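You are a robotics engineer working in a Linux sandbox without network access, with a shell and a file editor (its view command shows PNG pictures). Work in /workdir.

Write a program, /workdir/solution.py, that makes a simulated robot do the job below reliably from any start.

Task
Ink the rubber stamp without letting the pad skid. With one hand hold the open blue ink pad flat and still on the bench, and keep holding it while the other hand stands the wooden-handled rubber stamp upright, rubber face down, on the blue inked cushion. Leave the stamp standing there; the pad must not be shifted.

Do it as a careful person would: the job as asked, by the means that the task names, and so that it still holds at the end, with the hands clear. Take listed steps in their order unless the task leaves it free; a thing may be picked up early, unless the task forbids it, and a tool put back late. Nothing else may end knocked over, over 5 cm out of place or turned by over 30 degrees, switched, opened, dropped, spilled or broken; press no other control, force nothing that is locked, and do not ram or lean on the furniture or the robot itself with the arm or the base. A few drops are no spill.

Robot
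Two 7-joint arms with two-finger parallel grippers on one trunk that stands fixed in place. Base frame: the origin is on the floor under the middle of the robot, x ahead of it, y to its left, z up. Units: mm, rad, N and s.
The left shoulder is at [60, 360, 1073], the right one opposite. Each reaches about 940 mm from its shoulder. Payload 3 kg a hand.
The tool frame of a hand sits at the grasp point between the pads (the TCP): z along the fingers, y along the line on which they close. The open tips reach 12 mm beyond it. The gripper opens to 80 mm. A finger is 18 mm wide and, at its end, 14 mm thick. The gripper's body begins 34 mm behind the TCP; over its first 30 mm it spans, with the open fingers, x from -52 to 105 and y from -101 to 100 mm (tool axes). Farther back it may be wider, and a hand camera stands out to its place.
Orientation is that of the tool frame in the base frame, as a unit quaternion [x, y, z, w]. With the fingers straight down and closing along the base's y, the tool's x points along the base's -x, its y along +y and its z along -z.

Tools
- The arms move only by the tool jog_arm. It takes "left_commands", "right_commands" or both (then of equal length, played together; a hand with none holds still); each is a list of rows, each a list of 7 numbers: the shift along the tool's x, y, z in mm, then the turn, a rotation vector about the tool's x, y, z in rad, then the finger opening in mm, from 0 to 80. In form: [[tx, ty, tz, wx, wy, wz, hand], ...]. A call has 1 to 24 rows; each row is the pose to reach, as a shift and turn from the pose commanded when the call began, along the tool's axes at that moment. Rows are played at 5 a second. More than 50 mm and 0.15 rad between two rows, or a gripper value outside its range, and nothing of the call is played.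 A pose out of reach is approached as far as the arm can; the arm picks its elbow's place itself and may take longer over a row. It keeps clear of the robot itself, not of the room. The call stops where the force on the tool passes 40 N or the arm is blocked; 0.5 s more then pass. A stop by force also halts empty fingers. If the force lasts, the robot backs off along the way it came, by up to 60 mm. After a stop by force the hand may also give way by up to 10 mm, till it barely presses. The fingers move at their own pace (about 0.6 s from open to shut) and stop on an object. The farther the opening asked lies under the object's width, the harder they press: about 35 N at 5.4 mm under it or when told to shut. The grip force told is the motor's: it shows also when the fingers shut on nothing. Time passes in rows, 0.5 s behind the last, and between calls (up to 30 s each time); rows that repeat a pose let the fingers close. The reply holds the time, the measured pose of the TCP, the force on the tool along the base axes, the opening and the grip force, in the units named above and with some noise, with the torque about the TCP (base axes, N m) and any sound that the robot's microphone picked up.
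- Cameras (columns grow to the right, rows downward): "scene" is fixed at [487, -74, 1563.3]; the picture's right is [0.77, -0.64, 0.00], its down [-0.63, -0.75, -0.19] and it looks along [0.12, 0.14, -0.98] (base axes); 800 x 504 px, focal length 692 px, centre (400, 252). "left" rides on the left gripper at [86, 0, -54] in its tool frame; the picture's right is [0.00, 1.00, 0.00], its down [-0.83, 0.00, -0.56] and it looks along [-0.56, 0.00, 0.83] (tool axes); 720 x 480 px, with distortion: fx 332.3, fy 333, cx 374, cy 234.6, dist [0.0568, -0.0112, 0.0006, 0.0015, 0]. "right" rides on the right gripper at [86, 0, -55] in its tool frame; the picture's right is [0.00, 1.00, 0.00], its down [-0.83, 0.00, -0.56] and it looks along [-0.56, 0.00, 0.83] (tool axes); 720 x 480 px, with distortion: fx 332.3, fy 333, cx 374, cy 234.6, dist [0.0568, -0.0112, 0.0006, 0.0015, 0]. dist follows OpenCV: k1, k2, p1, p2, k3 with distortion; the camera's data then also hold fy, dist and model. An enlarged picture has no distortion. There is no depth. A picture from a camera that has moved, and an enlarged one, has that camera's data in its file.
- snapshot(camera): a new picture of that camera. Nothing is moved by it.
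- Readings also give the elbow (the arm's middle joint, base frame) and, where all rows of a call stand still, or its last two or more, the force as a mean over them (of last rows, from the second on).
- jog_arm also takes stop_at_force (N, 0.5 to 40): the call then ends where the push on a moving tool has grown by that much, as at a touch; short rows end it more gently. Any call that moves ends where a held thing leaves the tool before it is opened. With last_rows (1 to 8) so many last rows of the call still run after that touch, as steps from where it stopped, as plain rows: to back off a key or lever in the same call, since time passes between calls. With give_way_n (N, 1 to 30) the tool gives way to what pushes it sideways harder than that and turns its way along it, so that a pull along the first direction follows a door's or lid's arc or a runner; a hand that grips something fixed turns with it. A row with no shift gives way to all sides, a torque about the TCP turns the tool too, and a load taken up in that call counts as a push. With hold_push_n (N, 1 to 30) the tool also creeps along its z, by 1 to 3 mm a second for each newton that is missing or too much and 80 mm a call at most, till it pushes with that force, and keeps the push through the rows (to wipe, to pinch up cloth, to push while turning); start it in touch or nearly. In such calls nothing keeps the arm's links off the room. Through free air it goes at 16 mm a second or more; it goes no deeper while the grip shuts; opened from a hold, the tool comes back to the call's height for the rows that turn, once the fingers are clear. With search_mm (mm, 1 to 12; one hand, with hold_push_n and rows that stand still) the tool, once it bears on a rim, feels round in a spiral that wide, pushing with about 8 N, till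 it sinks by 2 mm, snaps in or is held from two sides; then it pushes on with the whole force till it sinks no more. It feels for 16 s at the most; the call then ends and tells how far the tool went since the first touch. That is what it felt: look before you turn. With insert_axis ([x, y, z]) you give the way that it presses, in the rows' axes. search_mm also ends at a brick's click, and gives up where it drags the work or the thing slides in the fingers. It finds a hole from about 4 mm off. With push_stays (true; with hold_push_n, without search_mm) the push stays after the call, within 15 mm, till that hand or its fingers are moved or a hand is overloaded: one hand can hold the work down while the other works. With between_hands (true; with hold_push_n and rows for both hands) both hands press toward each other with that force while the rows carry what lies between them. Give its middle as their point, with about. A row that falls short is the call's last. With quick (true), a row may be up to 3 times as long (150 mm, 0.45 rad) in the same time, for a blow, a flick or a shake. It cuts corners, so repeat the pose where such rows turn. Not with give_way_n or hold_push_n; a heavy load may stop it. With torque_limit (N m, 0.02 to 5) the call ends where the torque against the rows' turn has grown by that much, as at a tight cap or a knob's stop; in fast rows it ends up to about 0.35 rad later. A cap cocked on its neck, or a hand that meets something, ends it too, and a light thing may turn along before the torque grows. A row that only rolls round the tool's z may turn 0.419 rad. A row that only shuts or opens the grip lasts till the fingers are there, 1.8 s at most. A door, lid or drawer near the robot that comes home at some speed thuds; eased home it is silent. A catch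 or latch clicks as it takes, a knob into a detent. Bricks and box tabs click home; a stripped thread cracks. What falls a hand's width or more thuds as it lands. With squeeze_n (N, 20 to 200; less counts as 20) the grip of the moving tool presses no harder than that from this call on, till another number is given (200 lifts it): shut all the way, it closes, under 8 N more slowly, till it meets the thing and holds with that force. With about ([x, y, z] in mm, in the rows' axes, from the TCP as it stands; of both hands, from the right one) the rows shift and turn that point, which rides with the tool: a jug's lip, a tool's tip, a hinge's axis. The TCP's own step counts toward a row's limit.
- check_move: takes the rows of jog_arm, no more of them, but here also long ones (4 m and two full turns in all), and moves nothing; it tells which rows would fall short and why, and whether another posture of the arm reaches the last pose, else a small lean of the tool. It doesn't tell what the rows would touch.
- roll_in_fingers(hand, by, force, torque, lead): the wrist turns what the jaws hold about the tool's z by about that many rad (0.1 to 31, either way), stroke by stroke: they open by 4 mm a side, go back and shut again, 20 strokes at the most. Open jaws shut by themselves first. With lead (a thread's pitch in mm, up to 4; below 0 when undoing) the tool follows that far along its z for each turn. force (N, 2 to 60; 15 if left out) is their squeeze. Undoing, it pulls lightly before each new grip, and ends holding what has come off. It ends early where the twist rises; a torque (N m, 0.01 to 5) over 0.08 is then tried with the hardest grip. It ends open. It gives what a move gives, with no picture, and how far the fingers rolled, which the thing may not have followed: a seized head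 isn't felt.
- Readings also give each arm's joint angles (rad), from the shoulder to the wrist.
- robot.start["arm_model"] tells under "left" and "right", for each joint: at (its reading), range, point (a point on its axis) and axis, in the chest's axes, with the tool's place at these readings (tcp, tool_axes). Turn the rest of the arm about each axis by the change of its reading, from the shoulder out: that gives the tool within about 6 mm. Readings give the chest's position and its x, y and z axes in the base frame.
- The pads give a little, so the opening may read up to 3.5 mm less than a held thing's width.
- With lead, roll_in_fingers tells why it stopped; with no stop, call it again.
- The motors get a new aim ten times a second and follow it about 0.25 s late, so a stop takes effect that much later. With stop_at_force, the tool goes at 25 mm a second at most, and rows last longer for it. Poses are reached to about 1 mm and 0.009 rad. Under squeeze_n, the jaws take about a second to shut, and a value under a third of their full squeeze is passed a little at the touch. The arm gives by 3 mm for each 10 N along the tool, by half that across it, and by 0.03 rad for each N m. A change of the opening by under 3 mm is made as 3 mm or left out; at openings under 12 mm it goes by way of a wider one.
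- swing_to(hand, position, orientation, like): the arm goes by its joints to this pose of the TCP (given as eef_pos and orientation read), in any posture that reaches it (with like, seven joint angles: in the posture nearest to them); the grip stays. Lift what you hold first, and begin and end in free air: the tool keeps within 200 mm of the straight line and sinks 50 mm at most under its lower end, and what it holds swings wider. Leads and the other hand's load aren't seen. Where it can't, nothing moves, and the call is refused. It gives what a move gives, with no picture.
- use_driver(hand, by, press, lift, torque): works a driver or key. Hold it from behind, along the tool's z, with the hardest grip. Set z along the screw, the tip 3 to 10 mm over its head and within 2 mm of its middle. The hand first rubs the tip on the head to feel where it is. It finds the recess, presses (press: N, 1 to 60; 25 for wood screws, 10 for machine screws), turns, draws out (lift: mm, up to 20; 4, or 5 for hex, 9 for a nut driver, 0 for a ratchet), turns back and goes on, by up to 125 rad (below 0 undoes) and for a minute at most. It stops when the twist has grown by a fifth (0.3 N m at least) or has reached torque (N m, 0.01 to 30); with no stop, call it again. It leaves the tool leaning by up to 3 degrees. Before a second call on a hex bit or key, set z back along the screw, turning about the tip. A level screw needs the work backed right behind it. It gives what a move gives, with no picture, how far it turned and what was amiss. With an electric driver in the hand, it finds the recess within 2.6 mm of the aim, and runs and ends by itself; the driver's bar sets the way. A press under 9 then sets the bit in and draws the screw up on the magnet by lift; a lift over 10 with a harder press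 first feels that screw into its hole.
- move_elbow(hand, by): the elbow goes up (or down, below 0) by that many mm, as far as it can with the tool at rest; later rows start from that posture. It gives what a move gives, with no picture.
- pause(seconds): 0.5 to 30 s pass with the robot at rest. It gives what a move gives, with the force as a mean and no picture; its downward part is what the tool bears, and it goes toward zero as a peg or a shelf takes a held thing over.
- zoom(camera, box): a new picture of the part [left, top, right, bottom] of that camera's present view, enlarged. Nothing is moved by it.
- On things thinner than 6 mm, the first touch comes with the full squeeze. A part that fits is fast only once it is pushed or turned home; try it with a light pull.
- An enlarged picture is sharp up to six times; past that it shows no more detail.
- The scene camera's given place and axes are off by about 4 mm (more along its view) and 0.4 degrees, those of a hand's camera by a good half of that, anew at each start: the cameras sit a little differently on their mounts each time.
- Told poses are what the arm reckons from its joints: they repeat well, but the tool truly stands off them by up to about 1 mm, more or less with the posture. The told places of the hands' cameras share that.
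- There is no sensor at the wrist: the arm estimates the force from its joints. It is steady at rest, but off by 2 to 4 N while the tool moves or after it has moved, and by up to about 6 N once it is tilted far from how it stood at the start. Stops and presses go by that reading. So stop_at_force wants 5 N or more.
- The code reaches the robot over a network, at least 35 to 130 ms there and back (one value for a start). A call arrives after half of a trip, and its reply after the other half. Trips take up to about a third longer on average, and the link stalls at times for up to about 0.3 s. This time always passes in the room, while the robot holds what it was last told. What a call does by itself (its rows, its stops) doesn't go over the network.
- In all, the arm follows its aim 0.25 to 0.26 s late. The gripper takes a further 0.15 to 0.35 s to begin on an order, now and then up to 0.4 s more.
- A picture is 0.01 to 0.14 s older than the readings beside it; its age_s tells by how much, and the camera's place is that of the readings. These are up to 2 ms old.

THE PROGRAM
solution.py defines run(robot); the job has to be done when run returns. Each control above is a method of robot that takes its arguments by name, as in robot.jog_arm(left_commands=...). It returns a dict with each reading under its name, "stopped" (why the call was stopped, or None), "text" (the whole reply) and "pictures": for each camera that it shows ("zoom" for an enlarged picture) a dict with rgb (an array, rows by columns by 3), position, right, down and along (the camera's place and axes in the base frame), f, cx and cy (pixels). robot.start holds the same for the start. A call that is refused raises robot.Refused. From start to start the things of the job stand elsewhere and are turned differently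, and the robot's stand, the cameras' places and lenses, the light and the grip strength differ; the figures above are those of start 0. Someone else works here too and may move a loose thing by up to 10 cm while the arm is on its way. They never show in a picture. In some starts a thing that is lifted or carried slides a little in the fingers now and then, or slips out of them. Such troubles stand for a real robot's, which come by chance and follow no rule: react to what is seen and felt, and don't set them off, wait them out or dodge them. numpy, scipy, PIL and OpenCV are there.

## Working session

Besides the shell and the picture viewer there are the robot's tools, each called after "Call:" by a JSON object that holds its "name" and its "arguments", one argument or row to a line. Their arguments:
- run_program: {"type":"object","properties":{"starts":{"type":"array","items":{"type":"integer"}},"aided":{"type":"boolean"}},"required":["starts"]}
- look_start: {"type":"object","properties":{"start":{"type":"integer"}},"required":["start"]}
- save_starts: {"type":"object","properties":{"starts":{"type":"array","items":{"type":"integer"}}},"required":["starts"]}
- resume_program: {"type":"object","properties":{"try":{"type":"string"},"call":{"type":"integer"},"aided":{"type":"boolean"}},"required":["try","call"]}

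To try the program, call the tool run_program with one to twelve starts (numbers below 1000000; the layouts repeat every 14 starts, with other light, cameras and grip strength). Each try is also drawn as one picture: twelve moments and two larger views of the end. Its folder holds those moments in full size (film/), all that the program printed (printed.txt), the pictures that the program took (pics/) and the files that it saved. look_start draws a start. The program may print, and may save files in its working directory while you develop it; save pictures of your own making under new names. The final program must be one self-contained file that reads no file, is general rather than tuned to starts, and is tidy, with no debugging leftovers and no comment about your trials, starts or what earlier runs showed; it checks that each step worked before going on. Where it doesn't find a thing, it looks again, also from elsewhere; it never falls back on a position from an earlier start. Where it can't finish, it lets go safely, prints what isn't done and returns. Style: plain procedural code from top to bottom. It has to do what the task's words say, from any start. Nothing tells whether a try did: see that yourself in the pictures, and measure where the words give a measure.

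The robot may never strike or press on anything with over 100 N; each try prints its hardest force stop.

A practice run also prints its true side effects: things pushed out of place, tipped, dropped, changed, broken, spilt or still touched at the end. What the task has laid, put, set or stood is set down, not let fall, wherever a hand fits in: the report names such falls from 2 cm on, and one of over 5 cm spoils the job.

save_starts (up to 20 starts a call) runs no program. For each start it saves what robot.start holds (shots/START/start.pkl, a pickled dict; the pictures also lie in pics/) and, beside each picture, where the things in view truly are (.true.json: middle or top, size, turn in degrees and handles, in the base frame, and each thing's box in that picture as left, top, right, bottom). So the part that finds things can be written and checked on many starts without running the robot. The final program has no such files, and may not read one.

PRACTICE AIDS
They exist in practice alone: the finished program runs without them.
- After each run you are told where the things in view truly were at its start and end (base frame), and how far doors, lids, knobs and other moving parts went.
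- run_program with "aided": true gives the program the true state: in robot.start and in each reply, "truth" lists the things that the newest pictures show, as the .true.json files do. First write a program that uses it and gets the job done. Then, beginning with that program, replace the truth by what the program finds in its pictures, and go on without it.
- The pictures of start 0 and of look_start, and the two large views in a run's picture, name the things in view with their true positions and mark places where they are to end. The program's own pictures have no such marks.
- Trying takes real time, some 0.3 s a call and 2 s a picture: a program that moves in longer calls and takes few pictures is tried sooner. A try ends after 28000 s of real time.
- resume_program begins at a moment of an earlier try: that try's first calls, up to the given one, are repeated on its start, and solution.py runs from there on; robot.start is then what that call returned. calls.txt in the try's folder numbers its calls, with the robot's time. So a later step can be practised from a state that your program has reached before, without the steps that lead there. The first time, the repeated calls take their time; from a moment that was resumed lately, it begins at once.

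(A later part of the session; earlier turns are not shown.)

```bash
cd /workdir; sed -n 1,75p dev/p4_run.py; cat dev/dbg.py; cat dev/mkres.sh dev/res.py
```

```text
# ---------------------------------------------------------------- moving

class Setback(Exception):
    """A step didn't work as it should; the job is begun anew."""


def setback_at(job, hand, reason):
    """A setback that also makes later plans avoid the hand's present pose."""
    job["blocked"][hand].append(tool_pose(job, hand))
    return Setback(reason)


def as_rows(origin, poses, opening):
    return [[*to_local(origin, position).tolist(), *Rotation.from_matrix(origin[1].T @ rot).as_rotvec().tolist(),
             float(opening)] for position, rot in poses]


def jog(job, hand, poses, opening, **options):
    """Play the poses as rows of one call; tells why the call was stopped, if it was."""
    job["now"] = job["robot"].jog_arm(**{hand + "_commands": as_rows(tool_pose(job, hand), poses, opening)}, **options)
    if job["carrier"] and job["now"][job["carrier"] + "_gripper_width"] < 0.6 * KNOB_WIDTH:
        job["carrier"] = None
        raise Setback("the stamp isn't between the fingers")
    return job["now"]["stopped"]


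def move(job, hand, poses, opening, step=36.0, **options):
    """Go through the poses on straight legs of step mm a row, and check that the hand has arrived."""
    way = []
    for start, end in zip([tool_pose(job, hand), *poses], poses):
        swing = np.abs(tool_angles(hand, end[1]) - tool_angles(hand, start[1])).sum()
        count = int(max(np.linalg.norm(end[0] - start[0]) / step, swing / min(0.12, step / 200))) + 1
        way += zip(*between(hand, start, end, np.arange(1, count + 1) / count))
    for first in range(0, len(way), 24):
        part = way[first:first + 24]
        stopped = jog(job, hand, part, opening, **options)
        position, rot = tool_pose(job, hand)
        if np.linalg.norm(position - part[-1][0]) > 10 or angle_between(rot, part[-1][1]) > 0.06:
            job["blocked"][hand].append(part[-1])
            raise Setback(f"the {hand} hand didn't get where it should ({stopped or 'it fell short'})")


def set_fingers(job, hand, opening):
    jog(job, hand, [tool_pose(job, hand)] * 3, opening)


def lower_to_touch(job, hand, level, leeway=14):
    """Lower the shut hand slowly till it meets something near level; a stop higher up counts only if it repeats."""
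    for _ in range(4):
        pose = tool_pose(job, hand)
        before = pose[0][2] - level
        stopped = jog(job, hand, [shifted(pose, -z * UP) for z in np.linspace(0, before + 12, 15)[1:]], 0,
                      stop_at_force=5)
        height = tool_pose(job, hand)[0][2] - level
        if not stopped or height < 5 or before - 1 < height < leeway:
            return bool(stopped)
    return False


def park(job, hand):
    """Take an empty hand straight up from whatever it is near, then back beside the trunk in the plain posture."""
    pose = tool_pose(job, hand)
    if job["bench"] is not None and pose[0][2] < job["bench"] + TRAVEL_HEIGHT:
        opening = np.clip(job["now"][hand + "_gripper_width"], 0, 80)
        move(job, hand, [shifted(pose, 20 * UP), shifted(pose, TRAVEL_HEIGHT * UP)], opening, step=24)
    if np.linalg.norm(pose[0] - PARK[hand][0]) > 10:
        move(job, hand, [PARK[hand]], 80)
        joints = park_joints(job["arms"][hand])[0]
        if np.abs(job["now"][hand + "_joint angles"] - joints).max() > 0.35:
            job["now"] = job["robot"].swing_to(hand=hand, position=PARK[hand][0].tolist(), like=joints.tolist(),
                                               orientation=Rotation.from_matrix(PARK[hand][1]).as_quat().tolist())



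# ---- development wrappers
_T={}
import builtins as _b
def print(*a):
    with open('log.txt','a') as f: _b.print(*a,file=f)
    s=str(a[0])
    if not s.startswith(('[','    fit','STATE','PLAN')): _b.print(*a)
np.set_printoptions(suppress=True)
def _truth():
    t=_T.get('truth') or []
    st=[a for a in t if a['name']=='rubber stamp']; top=[a for a in t if a['name']=='ink pad' and 'top' in a]
    return (st[0] if st else None),(top[0] if top else None)
class _Proxy:
    def __init__(s,r): s.r=r; s.start=r.start; s.Refused=r.Refused; s.n=0; _T['truth']=r.start.get('truth')
    def __getattr__(s,name):
        f=getattr(s.r,name)
        def g(**kw):
            r=f(**kw); s.n+=1
            if r.get('truth') and r.get('pictures'): _T['truth']=r['truth']
            if name=='check_move': print(f'[{s.n}] check:',r['text'][:300])
            elif name in('jog_arm','pause','swing_to','move_elbow'):
                hs=[h for h in HANDS if h+'_commands' in kw or kw.get('hand')==h] or HANDS
                o={k:v for k,v in kw.items() if 'commands' not in k and k not in('insert_axis','position','orientation','like')}
                for h in hs: print(f"[{s.n}] {r['time']:.1f} {h[0]} n{len(kw.get(h+'_commands',[]))} {r[h+'_eef_pos']} F{r[h+'_wrist_force']} w{r[h+'_gripper_width']} g{r[h+'_grip_force']} q{np.round(r[h+'_joint angles'],1).tolist()}".replace(', ',' '),o or '',(r['stopped'] or '')[:75], ('| other F%s press %s'%(r[other(h)+'_wrist_force'],r.get(other(h)+'_still pressing with')) if r.get(other(h)+'_still pressing with') else ''), {k:v for k,v in r.items() if 'sound' in k or 'heard' in k} or '')
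            return r
        return g
_look=look
def look(job,camera):
    v=_look(job,camera); v['name']=camera; v['truth']=_T.get('truth'); return v
_fit=fit_shape
def fit_shape(view,shape,pose,free,*a,**k):
    p,c=_fit(view,shape,pose,free,*a,**k); colour=shape['colour']
    if k.get('size',0)>=150:
        if view.get('truth'): _T['truth']=view['truth']
        st,top=_truth(); e=''
        if colour=='wood':
            if st: e='err %s yaw %.0f true tilt %s'%((to_base(p,[0,0,39])-st['centre']).round(1),(np.degrees(yaw_of(p[1]))-st['yaw']+90)%180-90,st['tilt'])
        else:
            e='sight %.2f '%cushion_in_sight(view,pose)
            if top: e+='err %s yaw %.1f'%((p[0]+14*UP-top['top']).round(1),(np.degrees(yaw_of(p[1]))-top['yaw']+90)%180-90)
        _T['n']=_T.get('n',0)+1
        print('    fit%02d'%_T['n'],view.get('name',''),colour,p[0].round(1),'yaw %.0f tilt %.1f c %.2f'%(np.degrees(yaw_of(p[1])),np.degrees(tilt_of(p[1])),c),'moved',(p[0]-pose[0]).round(1),e)
        im=view['rgb'].copy()
        for part in shape['parts']: cv2.polylines(im,[cv2.convexHull(np.int32(project(view,to_base(p,part))*16))],True,(255,0,255),1,cv2.LINE_AA,4)
        cv2.imwrite('fit%02d.jpg'%_T['n'],im[...,::-1])
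    return p,c
_choose=choose_plan
def choose_plan(job):
    P=_choose(job); A=lambda h,R:np.degrees(tool_angles(h,R)).round()
    print('STATE pad',job['pad'][0].round(),round(np.degrees(yaw_of(job['pad'][1]))),'stamp',job['stamp'][0].round(),'tilt',round(np.degrees(tilt_of(job['stamp'][1]))),'carrier',job['carrier'])
    if P is None: print('PLAN none'); return P
    if 'hold' not in P:
        S=P['stamper']; print('PLAN restand',S,'cost %.0f'%P['cost'],'pick',A(S,job['stamp'][1]@P['grasp'][1]),'set',A(S,P['goal'][1]@P['grasp'][1]),'at',P['goal'][0].round()); return P
    S,H=P['stamper'],P['holder']
    print('PLAN',S,'cost %.0f'%P['cost'],'pick',A(S,job['stamp'][1]@P['grasp'][1]),'set',A(S,job['pad'][1]@P['goal'][1]@P['grasp'][1]),'hold',A(H,job['pad'][1]@P['hold'][1]),P['hold'][0].round(),'goal',P['goal'][0],'aside',P['aside'].round(),'bench %.1f'%job['bench'])
    return P
_run=run
def run(robot): _run(_Proxy(robot))
MODE=None
_ink=ink_stamp
def ink_stamp(job,plan):
    if MODE in('drop','lay') and not _T.get('dropped'):
        _T['dropped']=1; h=plan['stamper']
        rng=np.random.default_rng(int(abs(job['pad'][0][0]*1000))%10000)
        pick_up_stamp(job,h,plan['grasp'])
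        down = compose(compose(job["pad"], plan["goal"]), plan["grasp"]); wait=shifted(down,plan['aside']+16*UP)
        for _ in range(200):
            P,R=between(h,tool_pose(job,h),wait,[rng.uniform(.2,1)]); st=compose((P[0],R[0]),inverse(job['grasp']))
            R0=R[0]
            if MODE=='lay': R0=turn('z',rng.uniform(-1.2,1.2))@R0; st=compose((P[0],R0),inverse(job['grasp']))
            a=rng.choice([0,np.pi])+rng.uniform(-.3,.3); ax=st[1]@[np.cos(a),np.sin(a),0]
            R2=Rotation.from_rotvec(ax*(0.6 if MODE=='drop' else 0.95)).as_matrix()@R0
            P2=P[0]-(25*UP if MODE=='lay' else 0)
            if judge(job,h,P2[None],R2[None],80)[0][0]<60 and abs(R2[2,1])<0.6: break
        move(job,h,[(P[0],R0),(P[0],R2),(P2,R2)],0,step=24)
        job['carrier']=None; set_fingers(job,h,80)
        raise Setback('test drop')
    return _ink(job,plan)
_low=lower_to_touch
def lower_to_touch(job,hand,level,**k):
    if MODE=='over' and hand==job['carrier'] and not _T.get('dropped'):
        _T['dropped']=1; job['carrier']=None; set_fingers(job,hand,RELEASE_OPENING); raise Setback('test drop')
    return _low(job,hand,level,**k)

_cp=check_pad
_rv=read_view
def read_view(picture,balls):
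    v=_rv(picture,balls); v['raw']=(picture,balls); return v
def check_pad(job,hand,*a,**k):
    import pickle,sys
    if _T.get('dump',DUMP):
        out=[]
        for cam in (hand,other(hand),'scene'):
            v=look(job,cam); p,b=v['raw']; p=dict(p); p['rgb']=cv2.imencode('.png',p['rgb'],[cv2.IMWRITE_PNG_COMPRESSION,1])[1]; out.append((cam,p,b))
        _T['k']=_T.get('k',0)+1
        pickle.dump(dict(views=out,pad=job['pad'],truth=_truth(),caller=sys._getframe(1).f_code.co_name),open('chk%02d.pkl'%_T['k'],'wb'))
    return _cp(job,hand,*a,**k)
DUMP=False
cd /workdir; sh dev/mk.sh; python3 - $1 >> solution.py <<'F'
import pickle,sys,numpy as np
s=pickle.load(open(f'/workdir/shots/{sys.argv[1]}/start.pkl','rb'))
def L(v): return {k:L(x) for k,x in v.items()} if isinstance(v,dict) else np.asarray(v).tolist()
print('START=',{k:L(s[k]) for k in('arm_model','chest position','chest axes')})
F
cat dev/res.py >> solution.py

_wr=within_reach
def within_reach(job,P):
    A=lambda h,R:np.degrees(tool_angles(h,R)).round(); S=P['stamper']
    pick=compose(job['stamp'],P['grasp'])
    print('PLAN?',S,'cost %.0f'%P['cost'],'hold' in P,'pick',pick[0].round(),A(S,pick[1]),solve_arm(job['arms'][S],pick[0][None],pick[1][None])[0][0].round(1),'goal',P['goal'][0].round(),A(S,P['goal'][1]@P['grasp'][1]))
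    return _wr(job,P)
_run2=run
def run(robot):
    import pickle
    s=dict(START); s.update({k:v for k,v in robot.start.items() if k not in('pictures',)})
    s['pictures']={c:robot.snapshot(camera=c)['pictures'][c] for c in CAMERAS}
    p=_Proxy(robot); p.start=s; _run(p)
```

```bash
cd /workdir; ls runs | tail -30; cat runs/034_start217/log.txt | cut -c1-220 | head -120
```

```text
027_start122
027_start123
028_start112
029_start112
030_start112
031_start112
033_start200
033_start201
033_start202
033_start203
033_start204
033_start205
033_start206
033_start207
033_start208
033_start209
033_start210
033_start211
034_start212
034_start213
034_start214
034_start215
034_start216
034_start217
034_start218
034_start219
034_start220
034_start221
034_start222
034_start224
    fit01  blue [710.8  81.6 717.8] yaw 43 tilt 0.0 c 0.93 moved [ 0.2 -0.6  2.8] sight 0.97 err [ 0.8  1.6 -2.2] yaw 0.1
    fit02  blue [714.7  86.1 717.5] yaw 43 tilt 0.0 c 0.96 moved [-0.4 -0.9  0.8] sight 0.63 err [ 4.7  6.1 -2.5] yaw -0.4
[1] check: every row is in reach
STATE pad [711.  82. 718.] -137 stamp [668. 293. 718.] tilt 0 carrier None
PLAN left cost 40 pick [-74.  20.   0.] set [-62.  20.   0.] hold [103.  24.   0.] [35. 90. 18.] goal [ 0.  0. 14.] aside [ 60. 104.   0.] bench 717.7
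[2] 20.9 r n10 [429.8 -450.1 1049.5] F[-0.8 0.8 -0.8] w80.0 g0.1 q[-0.1 -0.5 -0.2 2.6 -0.1 1.0 -0.2]    
[3] 24.7 l n16 [663.7 307.7 839.3] F[-2.2 0.0 1.5] w80.0 g0.0 q[-0.1 0.5 0.1 2.1 0.5 0.5 -1.7]    
    fit03 left wood [663.4 298.1 721.9] yaw 32 tilt 0.0 c 0.94 moved [-4.1  5.4  4.2] err [-1.6  4.1  1.9] yaw 0 true tilt 0
[5] 27.8 l n6 [662.4 299.4 781.6] F[-2.5 0.8 0.6] w80.0 g0.0 q[-0.1 0.6 0.2 2.0 0.6 0.4 -1.8] {'stop_at_force': 9}   
    fit04 left wood [663.4 297.  720.6] yaw 33 tilt 0.0 c 0.87 moved [ 0.  -1.1 -1.3] err [-1.6  3.   0.6] yaw 1 true tilt 0
[7] 29.2 l n1 [663.4 298.2 781.7] F[-2.9 0.6 0.3] w80.0 g0.0 q[-0.1 0.6 0.2 2.0 0.6 0.4 -1.7] {'stop_at_force': 9}   
[8] 30.9 l n3 [662.9 297.8 781.7] F[-1.2 0.0 0.3] w29.4 g42.0 q[-0.1 0.6 0.2 2.0 0.6 0.4 -1.7]    
[9] 32.3 l n4 [663.2 297.5 814.0] F[-1.8 0.4 -0.3] w29.4 g41.9 q[-0.1 0.6 0.2 2.1 0.6 0.5 -1.7]    
[10] 35.3 l n12 [728.5 230.0 813.0] F[-0.7 -0.9 0.3] w29.4 g42.0 q[0.4 0.9 -0.2 1.3 0.1 1.2 -1.0]    
[11] 37.1 l n3 [728.5 230.0 812.8] F[-0.6 -0.9 0.9] w80.0 g0.0 q[0.4 0.9 -0.2 1.3 0.1 1.2 -1.0]    
Setback: test drop
[12] 38.9 l n6 [728.5 229.7 937.4] F[-1.0 0.9 0.0] w80.0 g0.0 q[0.4 0.7 -0.2 1.3 0.1 1.4 -1.0]    
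[13] 42.0 l n13 [429.1 449.5 1051.1] F[-1.1 -0.7 0.2] w80.0 g0.1 q[0.2 -0.5 -0.4 2.6 -0.2 1.0 -0.0]    
[14] 43.6 l n0 [430.0 450.3 1049.6] F[-1.8 0.2 0.8] w80.0 g0.0 q[-0.2 -0.5 0.0 2.6 0.0 1.0 -0.2] {'hand': 'left'}   
    fit05 scene blue [711.1  80.6 721.8] yaw 43 tilt 0.0 c 0.93 moved [ 0.1 -0.2  1.2] sight 0.97 err [1.1 0.6 1.8] yaw 0.2
    fit06 left blue [709.   76.8 720.1] yaw 43 tilt 0.0 c 0.93 moved [ 0.6 -0.4 -0.5] sight 0.58 err [-1.  -3.2  0.1] yaw 0.1
    fit07 right blue [724.4  56.1 722.1] yaw 29 tilt 0.0 c 0.25 moved [-0.2  1.2  1.5] sight 0.29 err [ 14.4 -23.9   2.1] yaw -14.3
[18] check: every row is in reach
[19] check: left hand would fall short: row 9, 10, 11 (row 9: joint 2, 7 at its end (1 is at the shoulder); short by 42.0 mm and 0.0 rad; another posture of the arm reaches the last pose)
[20] check: left hand would fall short: row 10, 11 (row 10: joint 2, 7 at its end (1 is at the shoulder); short by 39.0 mm and 0.663 rad; another posture of the arm reaches the last pose)
[21] check: left hand would fall short: row 10, 11 (row 10: joint 2, 7 at its end (1 is at the shoulder); short by 36.0 mm and 0.524 rad; another posture of the arm reaches the last pose)
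[22] check: left hand would fall short: row 6, 7, 8, 9, 10, 11 (row 6: joint 7 at its end (1 is at the shoulder); short by 2.0 mm and 0.07 rad; another posture of the arm reaches the last pose)
[23] check: left hand would fall short: row 10, 11 (row 10: joint 2, 7 at its end (1 is at the shoulder); short by 43.0 mm and 0.768 rad; another posture of the arm reaches the last pose)
[24] check: left hand would fall short: row 10, 11 (row 10: joint 7 at its end (1 is at the shoulder); short by 36.0 mm and 0.524 rad; another posture of the arm reaches the last pose)
[25] check: left hand would fall short: row 6, 7, 8, 9, 10, 11 (row 6: joint 2, 7 at its end (1 is at the shoulder); short by 2.0 mm and 0.087 rad; another posture of the arm reaches the last pose)
[26] check: left hand would fall short: row 10, 11 (row 10: joint 2, 7 at its end (1 is at the shoulder); short by 44.0 mm and 0.803 rad; another posture of the arm reaches the last pose)
[27] check: left hand would fall short: row 10, 11 (row 10: joint 7 at its end (1 is at the shoulder); short by 39.0 mm and 0.332 rad; another posture of the arm reaches the last pose)
[28] check: left hand would fall short: row 10, 11 (row 10: joint 2, 7 at its end (1 is at the shoulder); short by 53.0 mm and 0.471 rad; another posture of the arm reaches the last pose)
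[29] check: every row is in reach
STATE pad [711.  81. 721.] -137 stamp [711. 215. 737.] tilt 90 carrier None
PLAN restand left cost 92 pick [-238.  -25.    0.] set [-133.  -25.    0.] at [720. 330. 737.]
[30] 81.0 l n24 [622.5 274.4 934.5] F[-1.4 0.7 -0.2] w80.0 g0.0 q[0.1 0.2 0.1 2.3 -0.4 0.5 -2.0]    
[31] 85.0 l n17 [732.9 181.1 795.1] F[-2.9 0.2 0.9] w80.0 g0.0 q[-0.6 1.1 0.9 1.8 -0.9 0.4 -3.5]    
    fit08 left wood [714.3 217.  740.8] yaw 32 tilt 88.6 c 0.96 moved [2.9 1.6 4.2] err [ 1.  -0.   5.8] yaw 0 true tilt 89
[33] 88.4 l n6 [745.8 168.1 743.9] F[-3.5 0.5 5.6] w52.1 g0.6 q[-0.5 1.2 0.8 1.6 -0.9 0.4 -3.5] {'stop_at_force': 9}   
    fit09 left wood [714.1 216.4 741.5] yaw 32 tilt 88.8 c 0.97 moved [-0.2 -0.6  0.7] err [ 1.1 -0.5  6.3] yaw 0 true tilt 89
[35] 89.6 l n1 [745.8 168.0 743.1] F[-4.2 2.0 8.3] w51.8 g0.1 q[-0.5 1.2 0.8 1.6 -0.9 0.4 -3.5] {'stop_at_force': 9}   
[36] 91.2 l n3 [745.5 165.7 743.2] F[-3.2 0.1 10.1] w30.1 g41.3 q[-0.5 1.2 0.8 1.6 -0.9 0.4 -3.5]    
[37] 92.8 l n5 [744.8 166.8 784.7] F[-2.6 0.5 -1.1] w30.1 g41.9 q[-0.5 1.1 0.8 1.7 -0.9 0.4 -3.5]    
[38] 97.1 l n19 [761.0 373.0 785.0] F[0.0 0.0 -1.7] w30.1 g42.2 q[0.0 0.8 -0.0 1.7 -0.8 0.4 -1.6]    
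[39] 97.9 l n1 [761.0 373.3 783.7] F[-0.1 -0.6 -1.0] w30.1 g42.8 q[0.0 0.8 -0.0 1.7 -0.8 0.4 -1.6]    
    fit10 left wood [721.8 329.8 781.8] yaw 138 tilt 89.7 c 0.67 moved [ 1.5  0.  -1.2] err [1.8 1.8 6. ] yaw 1 true tilt 90
[41] 99.1 l n1 [759.9 373.3 783.8] F[0.4 -0.4 -1.8] w30.1 g41.8 q[-0.0 0.8 -0.0 1.7 -0.8 0.4 -1.6]    
    fit11 left wood [719.3 330.5 780.8] yaw 137 tilt 89.5 c 0.66 moved [-0.4 -0.1 -1.8] err [1.1 0.8 4.1] yaw 1 true tilt 91
[43] 102.4 l n14 [760.3 372.9 743.2] F[-0.9 0.6 -0.1] w30.1 g41.9 q[0.0 0.9 -0.0 1.7 -0.8 0.4 -1.6] {'stop_at_force': 5} stopped in row 12 (left hand): the force on the tool changed by as much as   
[44] 104.0 l n3 [760.3 372.9 743.2] F[-0.9 0.8 -0.1] w56.1 g0.0 q[0.0 0.9 -0.0 1.7 -0.8 0.4 -1.6]    
[45] 105.7 l n6 [759.7 372.8 867.1] F[-1.1 0.7 0.3] w56.1 g0.0 q[-0.1 0.6 0.1 1.8 -0.7 0.5 -1.7]    
[46] 111.1 l n24 [429.5 448.0 1051.1] F[-0.9 0.9 -0.1] w80.0 g0.0 q[-0.2 -0.5 -0.0 2.6 -0.0 1.0 -0.2]    
    fit12 scene blue [720.6  83.4 722. ] yaw 43 tilt 0.0 c 0.93 moved [ 0.1 -0.3  1.4] sight 0.97 err [0.6 0.4 2. ] yaw -0.2
    fit13 left blue [716.8  81.  721. ] yaw 43 tilt 0.0 c 0.93 moved [-0.5  0.6  0.4] sight 0.58 err [-3.2 -2.   1. ] yaw -0.0
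    fit14 right blue [738.   63.6 722.5] yaw 28 tilt 0.0 c 0.31 moved [-0.5  2.2  1.9] sight 0.29 err [ 18.  -19.4   2.5] yaw -14.7
[50] check: every row is in reach
STATE pad [721.  83. 721.] -137 stamp [713. 328. 737.] tilt 90 carrier None
PLAN left cost 126 pick [ 57. -38.  -1.] set [-32.  50. -20.] hold [88. 15.  0.] [35. 88. 17.] goal [ 0.  0. 14.] aside [104.  60.   0.] bench 720.6
[51] 123.4 l n17 [771.0 393.4 792.0] F[-1.9 0.4 2.9] w80.0 g0.0 q[-0.2 1.3 0.1 0.6 0.4 1.6 0.8]    
    fit15 left wood [713.2 327.7 736.6] yaw 135 tilt 90.0 c -0.00 moved [-0.1  0.1  0. ] err [-73.1   8.1   0.6] yaw -4 true tilt 89
Setback: the stamp isn't where it was
[53] 125.5 l n6 [771.6 392.8 916.1] F[-3.4 -0.2 1.2] w80.0 g0.0 q[-0.2 1.1 0.1 0.7 0.4 1.8 0.8]    
[54] 128.9 l n14 [429.6 448.3 1050.9] F[-1.3 -0.6 1.1] w80.0 g0.0 q[-0.2 -0.5 -0.0 2.6 -0.0 1.0 -0.2]    
    fit16 scene blue [720.6  83.6 721.5] yaw 43 tilt 0.0 c 0.93 moved [ 0.1 -0.2  0.9] sight 0.97 err [0.6 0.6 1.5] yaw -0.1
    fit17 left blue [717.6  80.4 720.5] yaw 43 tilt 0.0 c 0.93 moved [-0.1  0.2 -0.1] sight 0.58 err [-2.4 -2.6  0.5] yaw -0.1
    fit18 right blue [738.5  64.6 722.2] yaw 28 tilt 0.0 c 0.32 moved [-1.1  2.3  1.6] sight 0.29 err [ 18.5 -18.4   2.2] yaw -14.7
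[58] check: every row is in reach
STATE pad [721.  84. 721.] -137 stamp [808. 312. 737.] tilt 90 carrier None
PLAN restand left cost 211 pick [-140.  -24.    4.] set [-125.  -24.    4.] at [720. 390. 737.]
[59] 157.1 l n24 [830.4 360.2 865.6] F[-1.1 1.0 -0.7] w80.0 g0.1 q[-0.1 0.8 0.1 1.5 -0.6 0.6 -1.9]    
[60] 158.2 l n3 [832.3 344.1 795.6] F[-0.1 1.1 0.2] w80.0 g0.0 q[-0.1 0.9 0.1 1.4 -0.7 0.5 -1.9]    
    fit19 left wood [811.9 314.1 741. ] yaw 139 tilt 90.0 c 0.95 moved [4.2 2.4 4.4] err [0.2 0.8 5. ] yaw 0 true tilt 89
[62] 161.4 l n7 [850.5 359.7 739.4] F[-0.8 -0.3 0.2] w80.0 g0.0 q[-0.0 1.1 0.1 1.2 -0.7 0.5 -1.9] {'stop_at_force': 9}   
    fit20 left wood [812.2 314.1 741.2] yaw 140 tilt 90.0 c 0.94 moved [ 0.3 -0.   0.2] err [0.5 0.8 5.2] yaw 1 true tilt 89
[64] 162.5 l n1 [849.5 358.7 740.2] F[0.7 0.9 -0.1] w80.0 g0.2 q[-0.0 1.1 0.1 1.3 -0.7 0.5 -1.9] {'stop_at_force': 9}   
[65] 164.5 l n3 [849.9 358.4 740.2] F[0.2 0.3 0.3] w29.4 g42.1 q[-0.0 1.1 0.1 1.2 -0.7 0.5 -1.9]    
[66] 166.1 l n5 [849.6 358.4 786.1] F[0.2 1.0 -1.1] w29.4 g41.8 q[-0.1 1.0 0.1 1.3 -0.7 0.5 -1.9]    
[67] 168.0 l n7 [747.4 441.3 786.2] F[-0.9 0.1 -0.1] w29.4 g41.8 q[-0.1 0.8 -0.1 1.8 -0.7 0.3 -1.6]    
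[68] 168.8 l n1 [747.4 441.6 781.5] F[-0.9 0.7 -0.4] w29.4 g42.1 q[-0.1 0.8 -0.1 1.8 -0.7 0.3 -1.6]    
    fit21 left wood [721.2 390.5 767.2] yaw 153 tilt 76.4 c 0.83 moved [  1.1   0.3 -15.3] err [ 0.4  1.3 -0.6] yaw 1 true tilt 89
[70] 170.5 l n3 [747.7 441.2 783.4] F[-1.6 0.0 -0.1] w29.4 g41.5 q[-0.3 0.8 0.2 1.8 -0.5 0.4 -1.9]    
    fit22 left wood [722.4 389.4 781.8] yaw 154 tilt 88.2 c 0.82 moved [ 2.8  0.3 -1. ] err [1.5 1.5 0.1] yaw 3 true tilt 103
[72] 174.0 l n14 [748.4 442.4 739.7] F[-1.0 0.6 -0.3] w29.4 g41.8 q[-0.3 0.9 0.2 1.7 -0.5 0.4 -1.9] {'stop_at_force': 5} stopped in row 12 (left hand): the force on the tool changed by as much as   
[73] 175.6 l n3 [747.8 441.7 739.7] F[-0.8 0.6 0.5] w55.5 g0.1 q[-0.3 0.9 0.2 1.7 -0.5 0.4 -1.9]    
[74] 177.4 l n6 [747.6 441.9 864.3] F[-0.6 -0.3 -0.6] w55.5 g0.1 q[-0.4 0.6 0.3 1.8 -0.5 0.5 -2.0]    
[75] 182.2 l n21 [429.6 448.4 1050.0] F[-0.1 0.6 -0.5] w79.7 g0.0 q[-0.4 -0.5 0.2 2.6 0.1 1.0 -0.3]    
    fit23 scene blue [720.5  83.4 722.1] yaw 43 tilt 0.0 c 0.93 moved [ 0.  -0.2  1.5] sight 0.97 err [0.5 0.4 2.1] yaw -0.1
    fit24 left blue [717.4  80.3 721. ] yaw 43 tilt 0.0 c 0.93 moved [-0.1  0.3  0.4] sight 0.58 err [-2.6 -2.7  1. ] yaw -0.2
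    fit25 right blue [738.2  63.3 722.6] yaw 28 tilt 0.0 c 0.30 moved [-0.3  2.3  2. ] sight 0.29 err [ 18.2 -19.7   2.6] yaw -14.7
[79] check: every row is in reach
STATE pad [720.  83. 721.] -137 stamp [712. 386. 737.] tilt 90 carrier None
PLAN left cost 92 pick [ 69. -38.  -1.] set [-32.  50. -20.] hold [88. 15.  0.] [35. 88. 17.] goal [ 0.  0. 14.] aside [  0. 120.   0.] bench 720.6
[80] 199.4 l n19 [754.4 460.1 792.0] F[-3.5 -0.1 1.2] w79.7 g0.1 q[-0.4 1.2 0.2 1.0 0.3 1.4 0.8]    
    fit26 left wood [715.5 387.9 742.9] yaw 148 tilt 90.0 c 0.93 moved [3.7 1.5 6.3] err [ 0.2 -1.   6.9] yaw 0 true tilt 89
[82] 202.5 l n6 [746.6 439.1 743.9] F[-3.8 -0.1 2.0] w79.7 g0.1 q[-0.4 1.2 0.2 1.1 0.3 1.3 0.8] {'stop_at_force': 9}   
    fit27 left wood [715.2 387.3 742.2] yaw 148 tilt 90.0 c 0.93 moved [-0.4 -0.6 -0.7] err [-0.3 -1.5  6.2] yaw 0 true tilt 89
[84] 203.6 l n1 [746.6 437.8 744.4] F[-3.1 -0.3 2.7] w79.7 g0.1 q[-0.4 1.2 0.2 1.1 0.4 1.3 0.8] {'stop_at_force': 9}   
[85] 205.3 l n3 [746.5 437.8 744.3] F[-3.0 -0.1 2.8] w29.4 g42.1 q[-0.4 1.2 0.2 1.1 0.4 1.3 0.8]    
[86] 206.9 l n5 [745.8 437.7 790.0] F[-2.2 -0.8 1.0] w29.4 g42.3 q[-0.4 1.1 0.2 1.2 0.4 1.3 0.8]    
[87] 212.4 l n24 [725.8 257.1 807.3] F[-0.7 1.1 -1.2] w29.4 g41.9 q[-0.5 0.8 0.6 2.0 -0.3 -0.0 -0.1]    
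[88] 214.4 l n7 [719.2 204.6 812.7] F[-2.7 1.7 0.7] w29.4 g41.5 q[-0.8 1.3 1.0 2.0 -0.6 0.0 -0.6]    
[89] 219.1 r n17 [754.8 -5.4 864.1] F[-0.8 -0.9 0.2] w80.0 g0.1 q[0.3 0.9 0.2 1.2 0.1 0.9 -1.2]    
    fit28 right blue [717.4  85.6 720. ] yaw -137 tilt 0.0 c 0.96 moved [-3.1  2.2 -0.6] sight 0.65 err [-2.6  2.6  0. ] yaw -0.0
[91] 221.7 r n3 [750.4 -2.6 782.4] F[-0.8 1.8 -0.7] w80.0 g0.0 q[0.3 1.1 0.2 1.2 0.1 0.8 -1.2]    
    fit29 right blue [715.1  87.4 719.2] yaw -137 tilt 0.0 c 0.81 moved [-2.3  1.8 -1.4] sight 0.33 err [-4.9  4.4 -0.8] yaw -0.0
[93] 224.1 r n3 [750.7 -2.9 782.5] F[-0.9 1.5 -1.0] w0.0 g31.9 q[0.3 1.1 0.2 1.2 0.1 0.8 -1.2]    
    fit30 scene blue [720.4  83.5 722. ] yaw -137 tilt 0.0 c 0.94 moved [ 5.4 -4.   1.4] sight 0.87 err [0.4 0.5 2. ] yaw -0.2
[97] 225.6 r n2 [749.0 -0.7 759.3] F[0.4 0.7 -0.3] w0.0 g32.0 q[0.3 1.1 0.2 1.2 0.1 0.8 -1.2]    
[98] 228.4 r n14 [749.7 -0.7 737.7] F[0.4 0.7 1.2] w0.0 g31.7 q[0.3 1.2 0.2 1.1 0.1 0.7 -1.2] {'stop_at_force': 5} stopped in row 11 (right hand): the force on the tool changed by as much as  
[99] 230.6 r n8 [750.4 -0.6 737.8] F[-1.3 0.4 8.8] w0.0 g31.6 q[0.3 1.2 0.2 1.1 0.1 0.7 -1.2] {'hold_push_n': 8, 'push_stays': True}   
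    fit31 left wood [721.7 203.2 752.6] yaw 43 tilt 0.7 c 0.91 moved [ 1.4 -0.5 -0.3] err [-3.7  4.1 -1.4] yaw -0 true tilt 1
    fit32 scene blue [721.   83.8 721.4] yaw -137 tilt 0.0 c 0.93 moved [ 5.9 -3.6  0.8] sight 0.91 err [1.  0.8 1.4] yaw 0.0
[104] 233.9 l n9 [712.4 89.8 813.0] F[-2.2 0.3 1.2] w29.4 g42.6 q[-0.5 1.2 0.9 1.9 -0.5 -0.2 -0.5]   | other F[0.1, 1.3, 7.7] press 8 
    fit33 left wood [714.1  87.6 753.5] yaw 42 tilt 0.4 c 0.90 moved [-1.4 -0.6  0.2] err [-5.   4.9 -1.5] yaw -1 true tilt 1
    fit34 left blue [720.5  84.2 717.2] yaw -137 tilt 0.0 c 0.85 moved [ 5.4 -3.2 -3.4] sight 0.41 err [ 0.5  1.2 -2.8] yaw -0.2
[107] 235.8 l n2 [718.4 85.8 813.3] F[-3.2 0.0 1.2] w29.4 g41.7 q[-0.5 1.2 0.9 1.9 -0.5 -0.1 -0.5]   | other F[0.5, 0.3, 7.0] press 8 
[108] 238.8 l n14 [718.6 85.2 792.2] F[-3.2 1.1 1.7] w29.4 g41.8 q[-0.5 1.3 0.9 1.8 -0.5 -0.2 -0.5] {'stop_at_force': 5} stopped in row 12 (left hand): the force on the tool changed by as much as  | other F[-0.5, -0.5, 8
[109] 240.6 l n3 [718.4 85.8 792.4] F[-3.3 1.7 1.5] w56.4 g0.0 q[-0.5 1.3 0.9 1.8 -0.5 -0.2 -0.5]   | other F[0.0, -0.3, 8.5] press 8 
[110] 243.7 l n12 [702.1 233.0 888.3] F[-2.2 0.2 1.5] w56.4 g0.0 q[-1.0 1.1 1.1 2.1 -0.6 0.1 -0.6]   | other F[2.0, 2.0, 6.2] press 8 
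```

```bash
cd /workdir; grep -n "Setback\|STATE\|PLAN" runs/034_start220/log.txt | cut -c1-200 | head -30; grep -v "fit[0-9]" runs/034_start220/log.txt | cut -c1-250 | sed -n 10,75p
```

```text
4:STATE pad [696. 180. 714.] -93 stamp [596. 243. 714.] tilt 0 carrier None
5:PLAN right cost 148 pick [20. 45.  0.] set [-3. 45.  0.] hold [-168.   15.   12.] [-3. 74. 20.] goal [ 0.  0. 14.] aside [ -60. -104.    0.] bench 713.5
16:Setback: test drop
22:STATE pad [694. 181. 717.] -93 stamp [620. 131. 733.] tilt 90 carrier None
23:PLAN restand left cost 111 pick [-166.   21.   -4.] set [-150.  -68.  -20.] at [690.  30. 717.]
32:Setback: the stamp isn't between the fingers
39:STATE pad [692. 189. 717.] -93 stamp [619. 146. 733.] tilt 90 carrier None
40:PLAN restand left cost 117 pick [-170.   21.   -4.] set [ 45. -68. -20.] at [690.  30. 717.]
54:Setback: the stamp isn't between the fingers
61:STATE pad [693. 198. 717.] -93 stamp [689.  41. 717.] tilt 0 carrier None
62:PLAN right cost 109 pick [84. 45.  0.] set [12. 45.  0.] hold [-168.   15.   12.] [30. 88. 20.] goal [10.  0. 14.] aside [  -0. -120.    0.] bench 717.0
86:Setback: the right hand didn't get where it should (it fell short)
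103:STATE pad [691. 198. 717.] -94 stamp [694.  68. 759.] tilt 1 carrier right
104:PLAN none
113:Setback: the right hand didn't get where it should (it fell short)
115:Setback: the right hand didn't get where it should (it fell short)
117:Setback: the right hand didn't get where it should (it fell short)
119:Setback: the right hand didn't get where it should (it fell short)
121:Setback: the right hand didn't get where it should (it fell short)
123:Setback: the right hand didn't get where it should (it fell short)
125:Setback: the right hand didn't get where it should (it fell short)
127:Setback: the right hand didn't get where it should (it fell short)
129:Setback: the right hand didn't get where it should (it fell short)
131:Setback: the right hand didn't get where it should (it fell short)
133:Setback: the right hand didn't get where it should (it fell short)
135:Setback: the right hand didn't get where it should (it fell short)
[10] 42.6 r n13 [627.1 106.3 807.2] F[-0.4 -0.3 -1.9] w29.5 g33.7 q[0.6 0.8 0.1 1.6 -0.3 0.6 0.9]    
[11] 44.4 r n3 [627.0 106.5 807.4] F[-0.5 -0.2 -1.5] w80.0 g0.1 q[0.6 0.8 0.1 1.6 -0.3 0.6 0.9]    
Setback: test drop
[12] 46.3 r n6 [627.5 106.3 931.6] F[0.0 0.0 0.5] w80.0 g0.2 q[0.5 0.6 0.2 1.6 -0.3 0.8 0.9]    
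[13] 50.3 r n17 [430.9 -450.9 1051.5] F[-1.2 0.6 -0.1] w80.0 g0.1 q[-0.0 -0.5 -0.2 2.6 -0.1 1.0 -0.2]    
[17] check: every row is in reach
STATE pad [694. 181. 717.] -93 stamp [620. 131. 733.] tilt 90 carrier None
PLAN restand left cost 111 pick [-166.   21.   -4.] set [-150.  -68.  -20.] at [690.  30. 717.]
[18] 83.6 l n24 [639.3 195.0 886.4] F[0.4 1.0 0.2] w80.0 g0.0 q[0.2 0.5 0.0 1.8 0.2 1.1 -2.4]    
[19] 85.4 l n6 [691.3 151.4 793.9] F[1.1 0.3 -1.3] w80.0 g0.0 q[0.3 0.9 0.0 1.3 0.1 1.2 -2.7]    
[21] 88.8 l n8 [670.1 154.8 749.7] F[1.8 1.0 5.6] w52.0 g0.0 q[0.3 0.8 -0.0 1.7 0.0 0.7 -2.5] {'stop_at_force': 9}   
[23] 90.3 l n2 [671.3 153.5 750.7] F[-1.8 3.4 11.5] w51.5 g0.1 q[0.4 0.8 -0.0 1.7 0.0 0.8 -2.5] {'stop_at_force': 9}   
[24] 92.1 l n3 [672.1 151.9 749.7] F[0.9 1.5 9.5] w29.7 g34.8 q[0.4 0.8 -0.0 1.7 0.0 0.8 -2.5]    
[25] 94.0 l n5 [670.4 153.2 789.5] F[1.1 2.0 -1.4] w0.0 g24.6 q[0.4 0.8 -0.0 1.7 0.0 0.9 -2.5]  stopped in row 5 (left hand): the held thing left the tool; the commanded p  
Setback: the stamp isn't between the fingers
[26] 95.8 l n6 [669.9 153.3 913.8] F[-0.1 0.0 -1.2] w0.0 g24.7 q[0.3 0.5 -0.0 1.7 -0.0 1.1 -2.5]    
[27] 101.3 l n24 [448.3 426.9 1040.4] F[0.8 0.0 -0.6] w79.7 g0.1 q[0.0 -0.4 -0.2 2.6 -0.1 1.0 -0.3]    
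[28] 102.3 l n2 [430.6 450.6 1049.9] F[0.3 0.0 -0.3] w79.7 g0.1 q[-0.0 -0.5 -0.2 2.6 -0.1 1.0 -0.2]    
[32] check: every row is in reach
STATE pad [692. 189. 717.] -93 stamp [619. 146. 733.] tilt 90 carrier None
PLAN restand left cost 117 pick [-170.   21.   -4.] set [ 45. -68. -20.] at [690.  30. 717.]
[33] 134.0 l n24 [633.3 212.1 890.7] F[0.8 0.4 0.8] w79.7 g0.1 q[0.4 0.5 -0.2 1.8 0.3 1.1 -2.5]    
[34] 136.0 l n7 [692.4 161.9 795.0] F[0.8 0.4 -0.8] w79.7 g0.0 q[0.3 0.9 -0.1 1.3 0.2 1.3 -2.8]    
[36] 139.7 l n7 [672.5 164.1 749.6] F[0.4 0.0 2.7] w51.7 g0.4 q[0.4 0.8 -0.1 1.7 0.2 0.7 -2.7] {'stop_at_force': 9} stopped in row 7 (left hand): the force on the tool changed by as much as w  
[38] 141.9 l n4 [674.3 163.9 752.1] F[0.9 -1.2 2.9] w51.7 g0.2 q[0.5 0.8 -0.2 1.6 0.1 0.8 -2.7] {'stop_at_force': 9} stopped in row 4 (left hand): the force on the tool changed by as much as w  
[39] 143.7 l n3 [674.2 163.8 751.6] F[1.5 0.0 1.0] w29.9 g35.1 q[0.5 0.8 -0.2 1.6 0.1 0.8 -2.7]    
[40] 145.4 l n5 [674.6 163.5 797.9] F[1.4 0.6 -1.2] w29.9 g35.3 q[0.5 0.8 -0.2 1.7 0.1 0.9 -2.7]    
[41] 150.8 l n24 [686.0 80.1 797.5] F[1.1 0.3 -0.3] w29.9 g35.3 q[0.8 0.8 -0.4 1.7 0.7 0.7 -0.6]    
[42] 154.1 l n13 [692.5 33.7 798.0] F[-0.1 0.4 1.2] w29.9 g34.8 q[1.1 1.0 -0.7 1.6 0.8 0.7 0.8]    
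[43] 157.9 l n16 [692.2 33.7 811.5] F[2.4 0.2 -2.1] w29.7 g35.3 q[0.4 1.2 -0.2 1.1 1.3 1.6 0.7]    
[45] 159.7 l n2 [690.5 34.5 807.1] F[1.9 0.1 -1.0] w0.0 g19.8 q[0.4 1.1 -0.2 1.2 1.4 1.5 0.7]  stopped in row 2 (left hand): the held thing left the tool; the commanded p  
Setback: the stamp isn't between the fingers
[46] 161.6 l n6 [690.5 34.4 931.5] F[3.5 1.2 -1.6] w0.0 g19.9 q[0.4 0.8 -0.2 1.4 1.3 1.6 0.8]    
[47] 166.2 l n20 [430.8 450.2 1049.3] F[0.9 -1.3 -0.2] w79.8 g0.0 q[0.4 -0.6 -0.6 2.6 -0.4 1.1 0.1]    
[48] 168.1 l n0 [429.9 449.8 1049.7] F[1.3 0.4 1.4] w79.8 g0.1 q[-0.2 -0.5 0.0 2.6 -0.0 1.0 -0.2] {'hand': 'left'}   
[52] check: every row is in reach
STATE pad [693. 198. 717.] -93 stamp [689.  41. 717.] tilt 0 carrier None
PLAN right cost 109 pick [84. 45.  0.] set [12. 45.  0.] hold [-168.   15.   12.] [30. 88. 20.] goal [10.  0. 14.] aside [  -0. -120.    0.] bench 717.0
[53] 189.1 r n22 [685.2 8.1 826.2] F[-2.0 -0.4 0.9] w80.0 g0.1 q[0.3 0.8 0.2 1.7 1.2 0.6 -2.0]    
[55] 192.4 r n6 [689.8 40.8 777.1] F[-2.6 0.2 0.0] w80.0 g0.0 q[0.3 0.9 0.2 1.5 1.2 0.6 -2.0] {'stop_at_force': 9}   
[57] 193.6 r n1 [687.9 39.5 777.2] F[-2.3 -0.4 0.4] w80.0 g0.2 q[0.3 0.9 0.2 1.5 1.2 0.5 -2.0] {'stop_at_force': 9}   
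[58] 195.4 r n3 [687.8 39.7 777.2] F[-2.3 -0.3 0.6] w30.1 g34.6 q[0.3 0.9 0.2 1.5 1.2 0.5 -2.0]    
[59] 196.9 r n4 [687.6 40.0 810.7] F[-1.7 0.2 -1.7] w30.1 g35.2 q[0.3 0.9 0.2 1.6 1.2 0.5 -2.0]    
[60] 199.8 r n11 [690.8 67.3 809.9] F[-0.1 1.6 0.2] w30.1 g35.1 q[0.9 1.2 -0.2 1.0 2.5 -0.4 -1.9]    
[61] 205.3 l n24 [719.7 212.2 895.2] F[1.5 0.6 0.6] w79.8 g0.0 q[-0.0 0.6 0.2 1.7 0.2 0.9 -2.4]    
[62] 206.9 l n5 [779.0 163.1 861.7] F[1.1 0.4 0.3] w79.8 g0.1 q[0.0 1.0 0.3 1.1 0.1 1.2 -2.7]    
[64] 209.3 l n3 [778.6 162.4 781.6] F[1.2 0.8 -0.4] w79.8 g0.0 q[-0.1 1.2 0.5 1.0 -0.2 1.2 -2.7]    
[68] 211.8 l n3 [778.5 162.3 781.8] F[1.2 0.7 -0.1] w0.0 g27.0 q[-0.1 1.2 0.5 1.0 -0.2 1.2 -2.7]    
[70] 213.3 l n2 [778.5 162.0 759.5] F[-0.1 -0.4 1.2] w0.0 g27.1 q[-0.1 1.2 0.5 1.0 -0.2 1.1 -2.7]    
[71] 216.2 l n14 [779.5 162.4 739.8] F[2.7 0.4 2.0] w0.0 g27.3 q[-0.0 1.3 0.5 0.9 -0.2 1.1 -2.7] {'stop_at_force': 5} stopped in row 11 (left hand): the force on the tool changed by as much as   
[72] 218.4 l n8 [779.2 162.0 738.3] F[1.5 -1.0 7.5] w0.0 g27.6 q[-0.0 1.3 0.5 0.9 -0.2 1.1 -2.7] {'hold_push_n': 8, 'push_stays': True}   
[77] 221.2 r n9 [688.6 94.7 810.7] F[-0.4 1.8 0.1] w30.0 g35.4 q[0.9 1.4 -0.2 0.6 2.7 -0.6 -2.2]   | other F[1.6, -1.1, 7.6] press 8 
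[78] 222.4 r n3 [690.8 67.4 820.0] F[0.7 2.1 -0.7] w30.1 g34.7 q[0.9 1.2 -0.3 1.0 2.7 -0.4 -2.1]   | other F[1.9, -0.2, 7.8] press 8 
[79] 224.2 l n6 [779.0 162.5 859.2] F[0.8 -0.6 -1.3] w0.0 g26.9 q[-0.1 1.1 0.5 1.1 -0.2 1.3 -2.6]    
[80] 229.9 l n24 [488.9 401.2 1015.1] F[2.5 0.5 -0.3] w79.6 g0.2 q[-0.4 -0.3 0.3 2.6 0.1 0.8 -0.7]    
[81] 231.6 l n5 [430.1 449.5 1050.5] F[2.2 0.3 -1.1] w79.6 g0.1 q[-0.5 -0.5 0.2 2.6 0.1 1.0 -0.4]    
Setback: the right hand didn't get where it should (it fell short)
[85] check: right hand would fall short: row 19, 20, 21, 22, 23, 24 (row 19: the arm would meet the other arm; short by 20.0 mm and 0.0 rad; another posture of the arm reaches the last pose)
[86] check: right hand would fall short: row 19, 20, 21, 22, 23, 24 (row 19: joint 6 at its end (1 is at the shoulder); short by 22.0 mm and 0.0 rad; another posture of the arm reaches the last pose)
[87] check: left hand would fall short: row 15, 16, 17, 18, 19, 20, 21, 22, 23, 24 (row 15: joint 1, 7 at its end (1 is at the shoulder); short by 45.0 mm and 1.518 rad; another posture of the arm reaches the last pose)
right hand would fall short: row 19, 20, 21, 22, 23, 24 (row 19: joint 6 at its end (1 is at
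[88] check: left hand would fall short: row 15, 16, 17, 18, 19, 20, 21, 22, 23, 24 (row 15: joint 1, 7 at its end (1 is at the shoulder); short by 45.0 mm and 1.518 rad; another posture of the arm reaches the last pose)
right hand would fall short: row 19, 20, 21, 22, 23, 24 (row 19: joint 6 at its end (1 is at
[89] check: right hand would fall short: row 20, 21, 22, 23, 24 (row 20: joint 6 at its end (1 is at the shoulder); short by 58.0 mm and 0.0 rad; another posture of the arm reaches the last pose)
[90] check: left hand would fall short: row 15 (row 15: the arm would meet the other arm; short by 111.0 mm and 3.77 rad; another posture of the arm reaches the last pose)
right hand would fall short: row 19, 20, 21, 22, 23, 24 (row 19: joint 6 at its end (1 is at the shoulder); short by 32.0 mm and 0.0 rad; an
```

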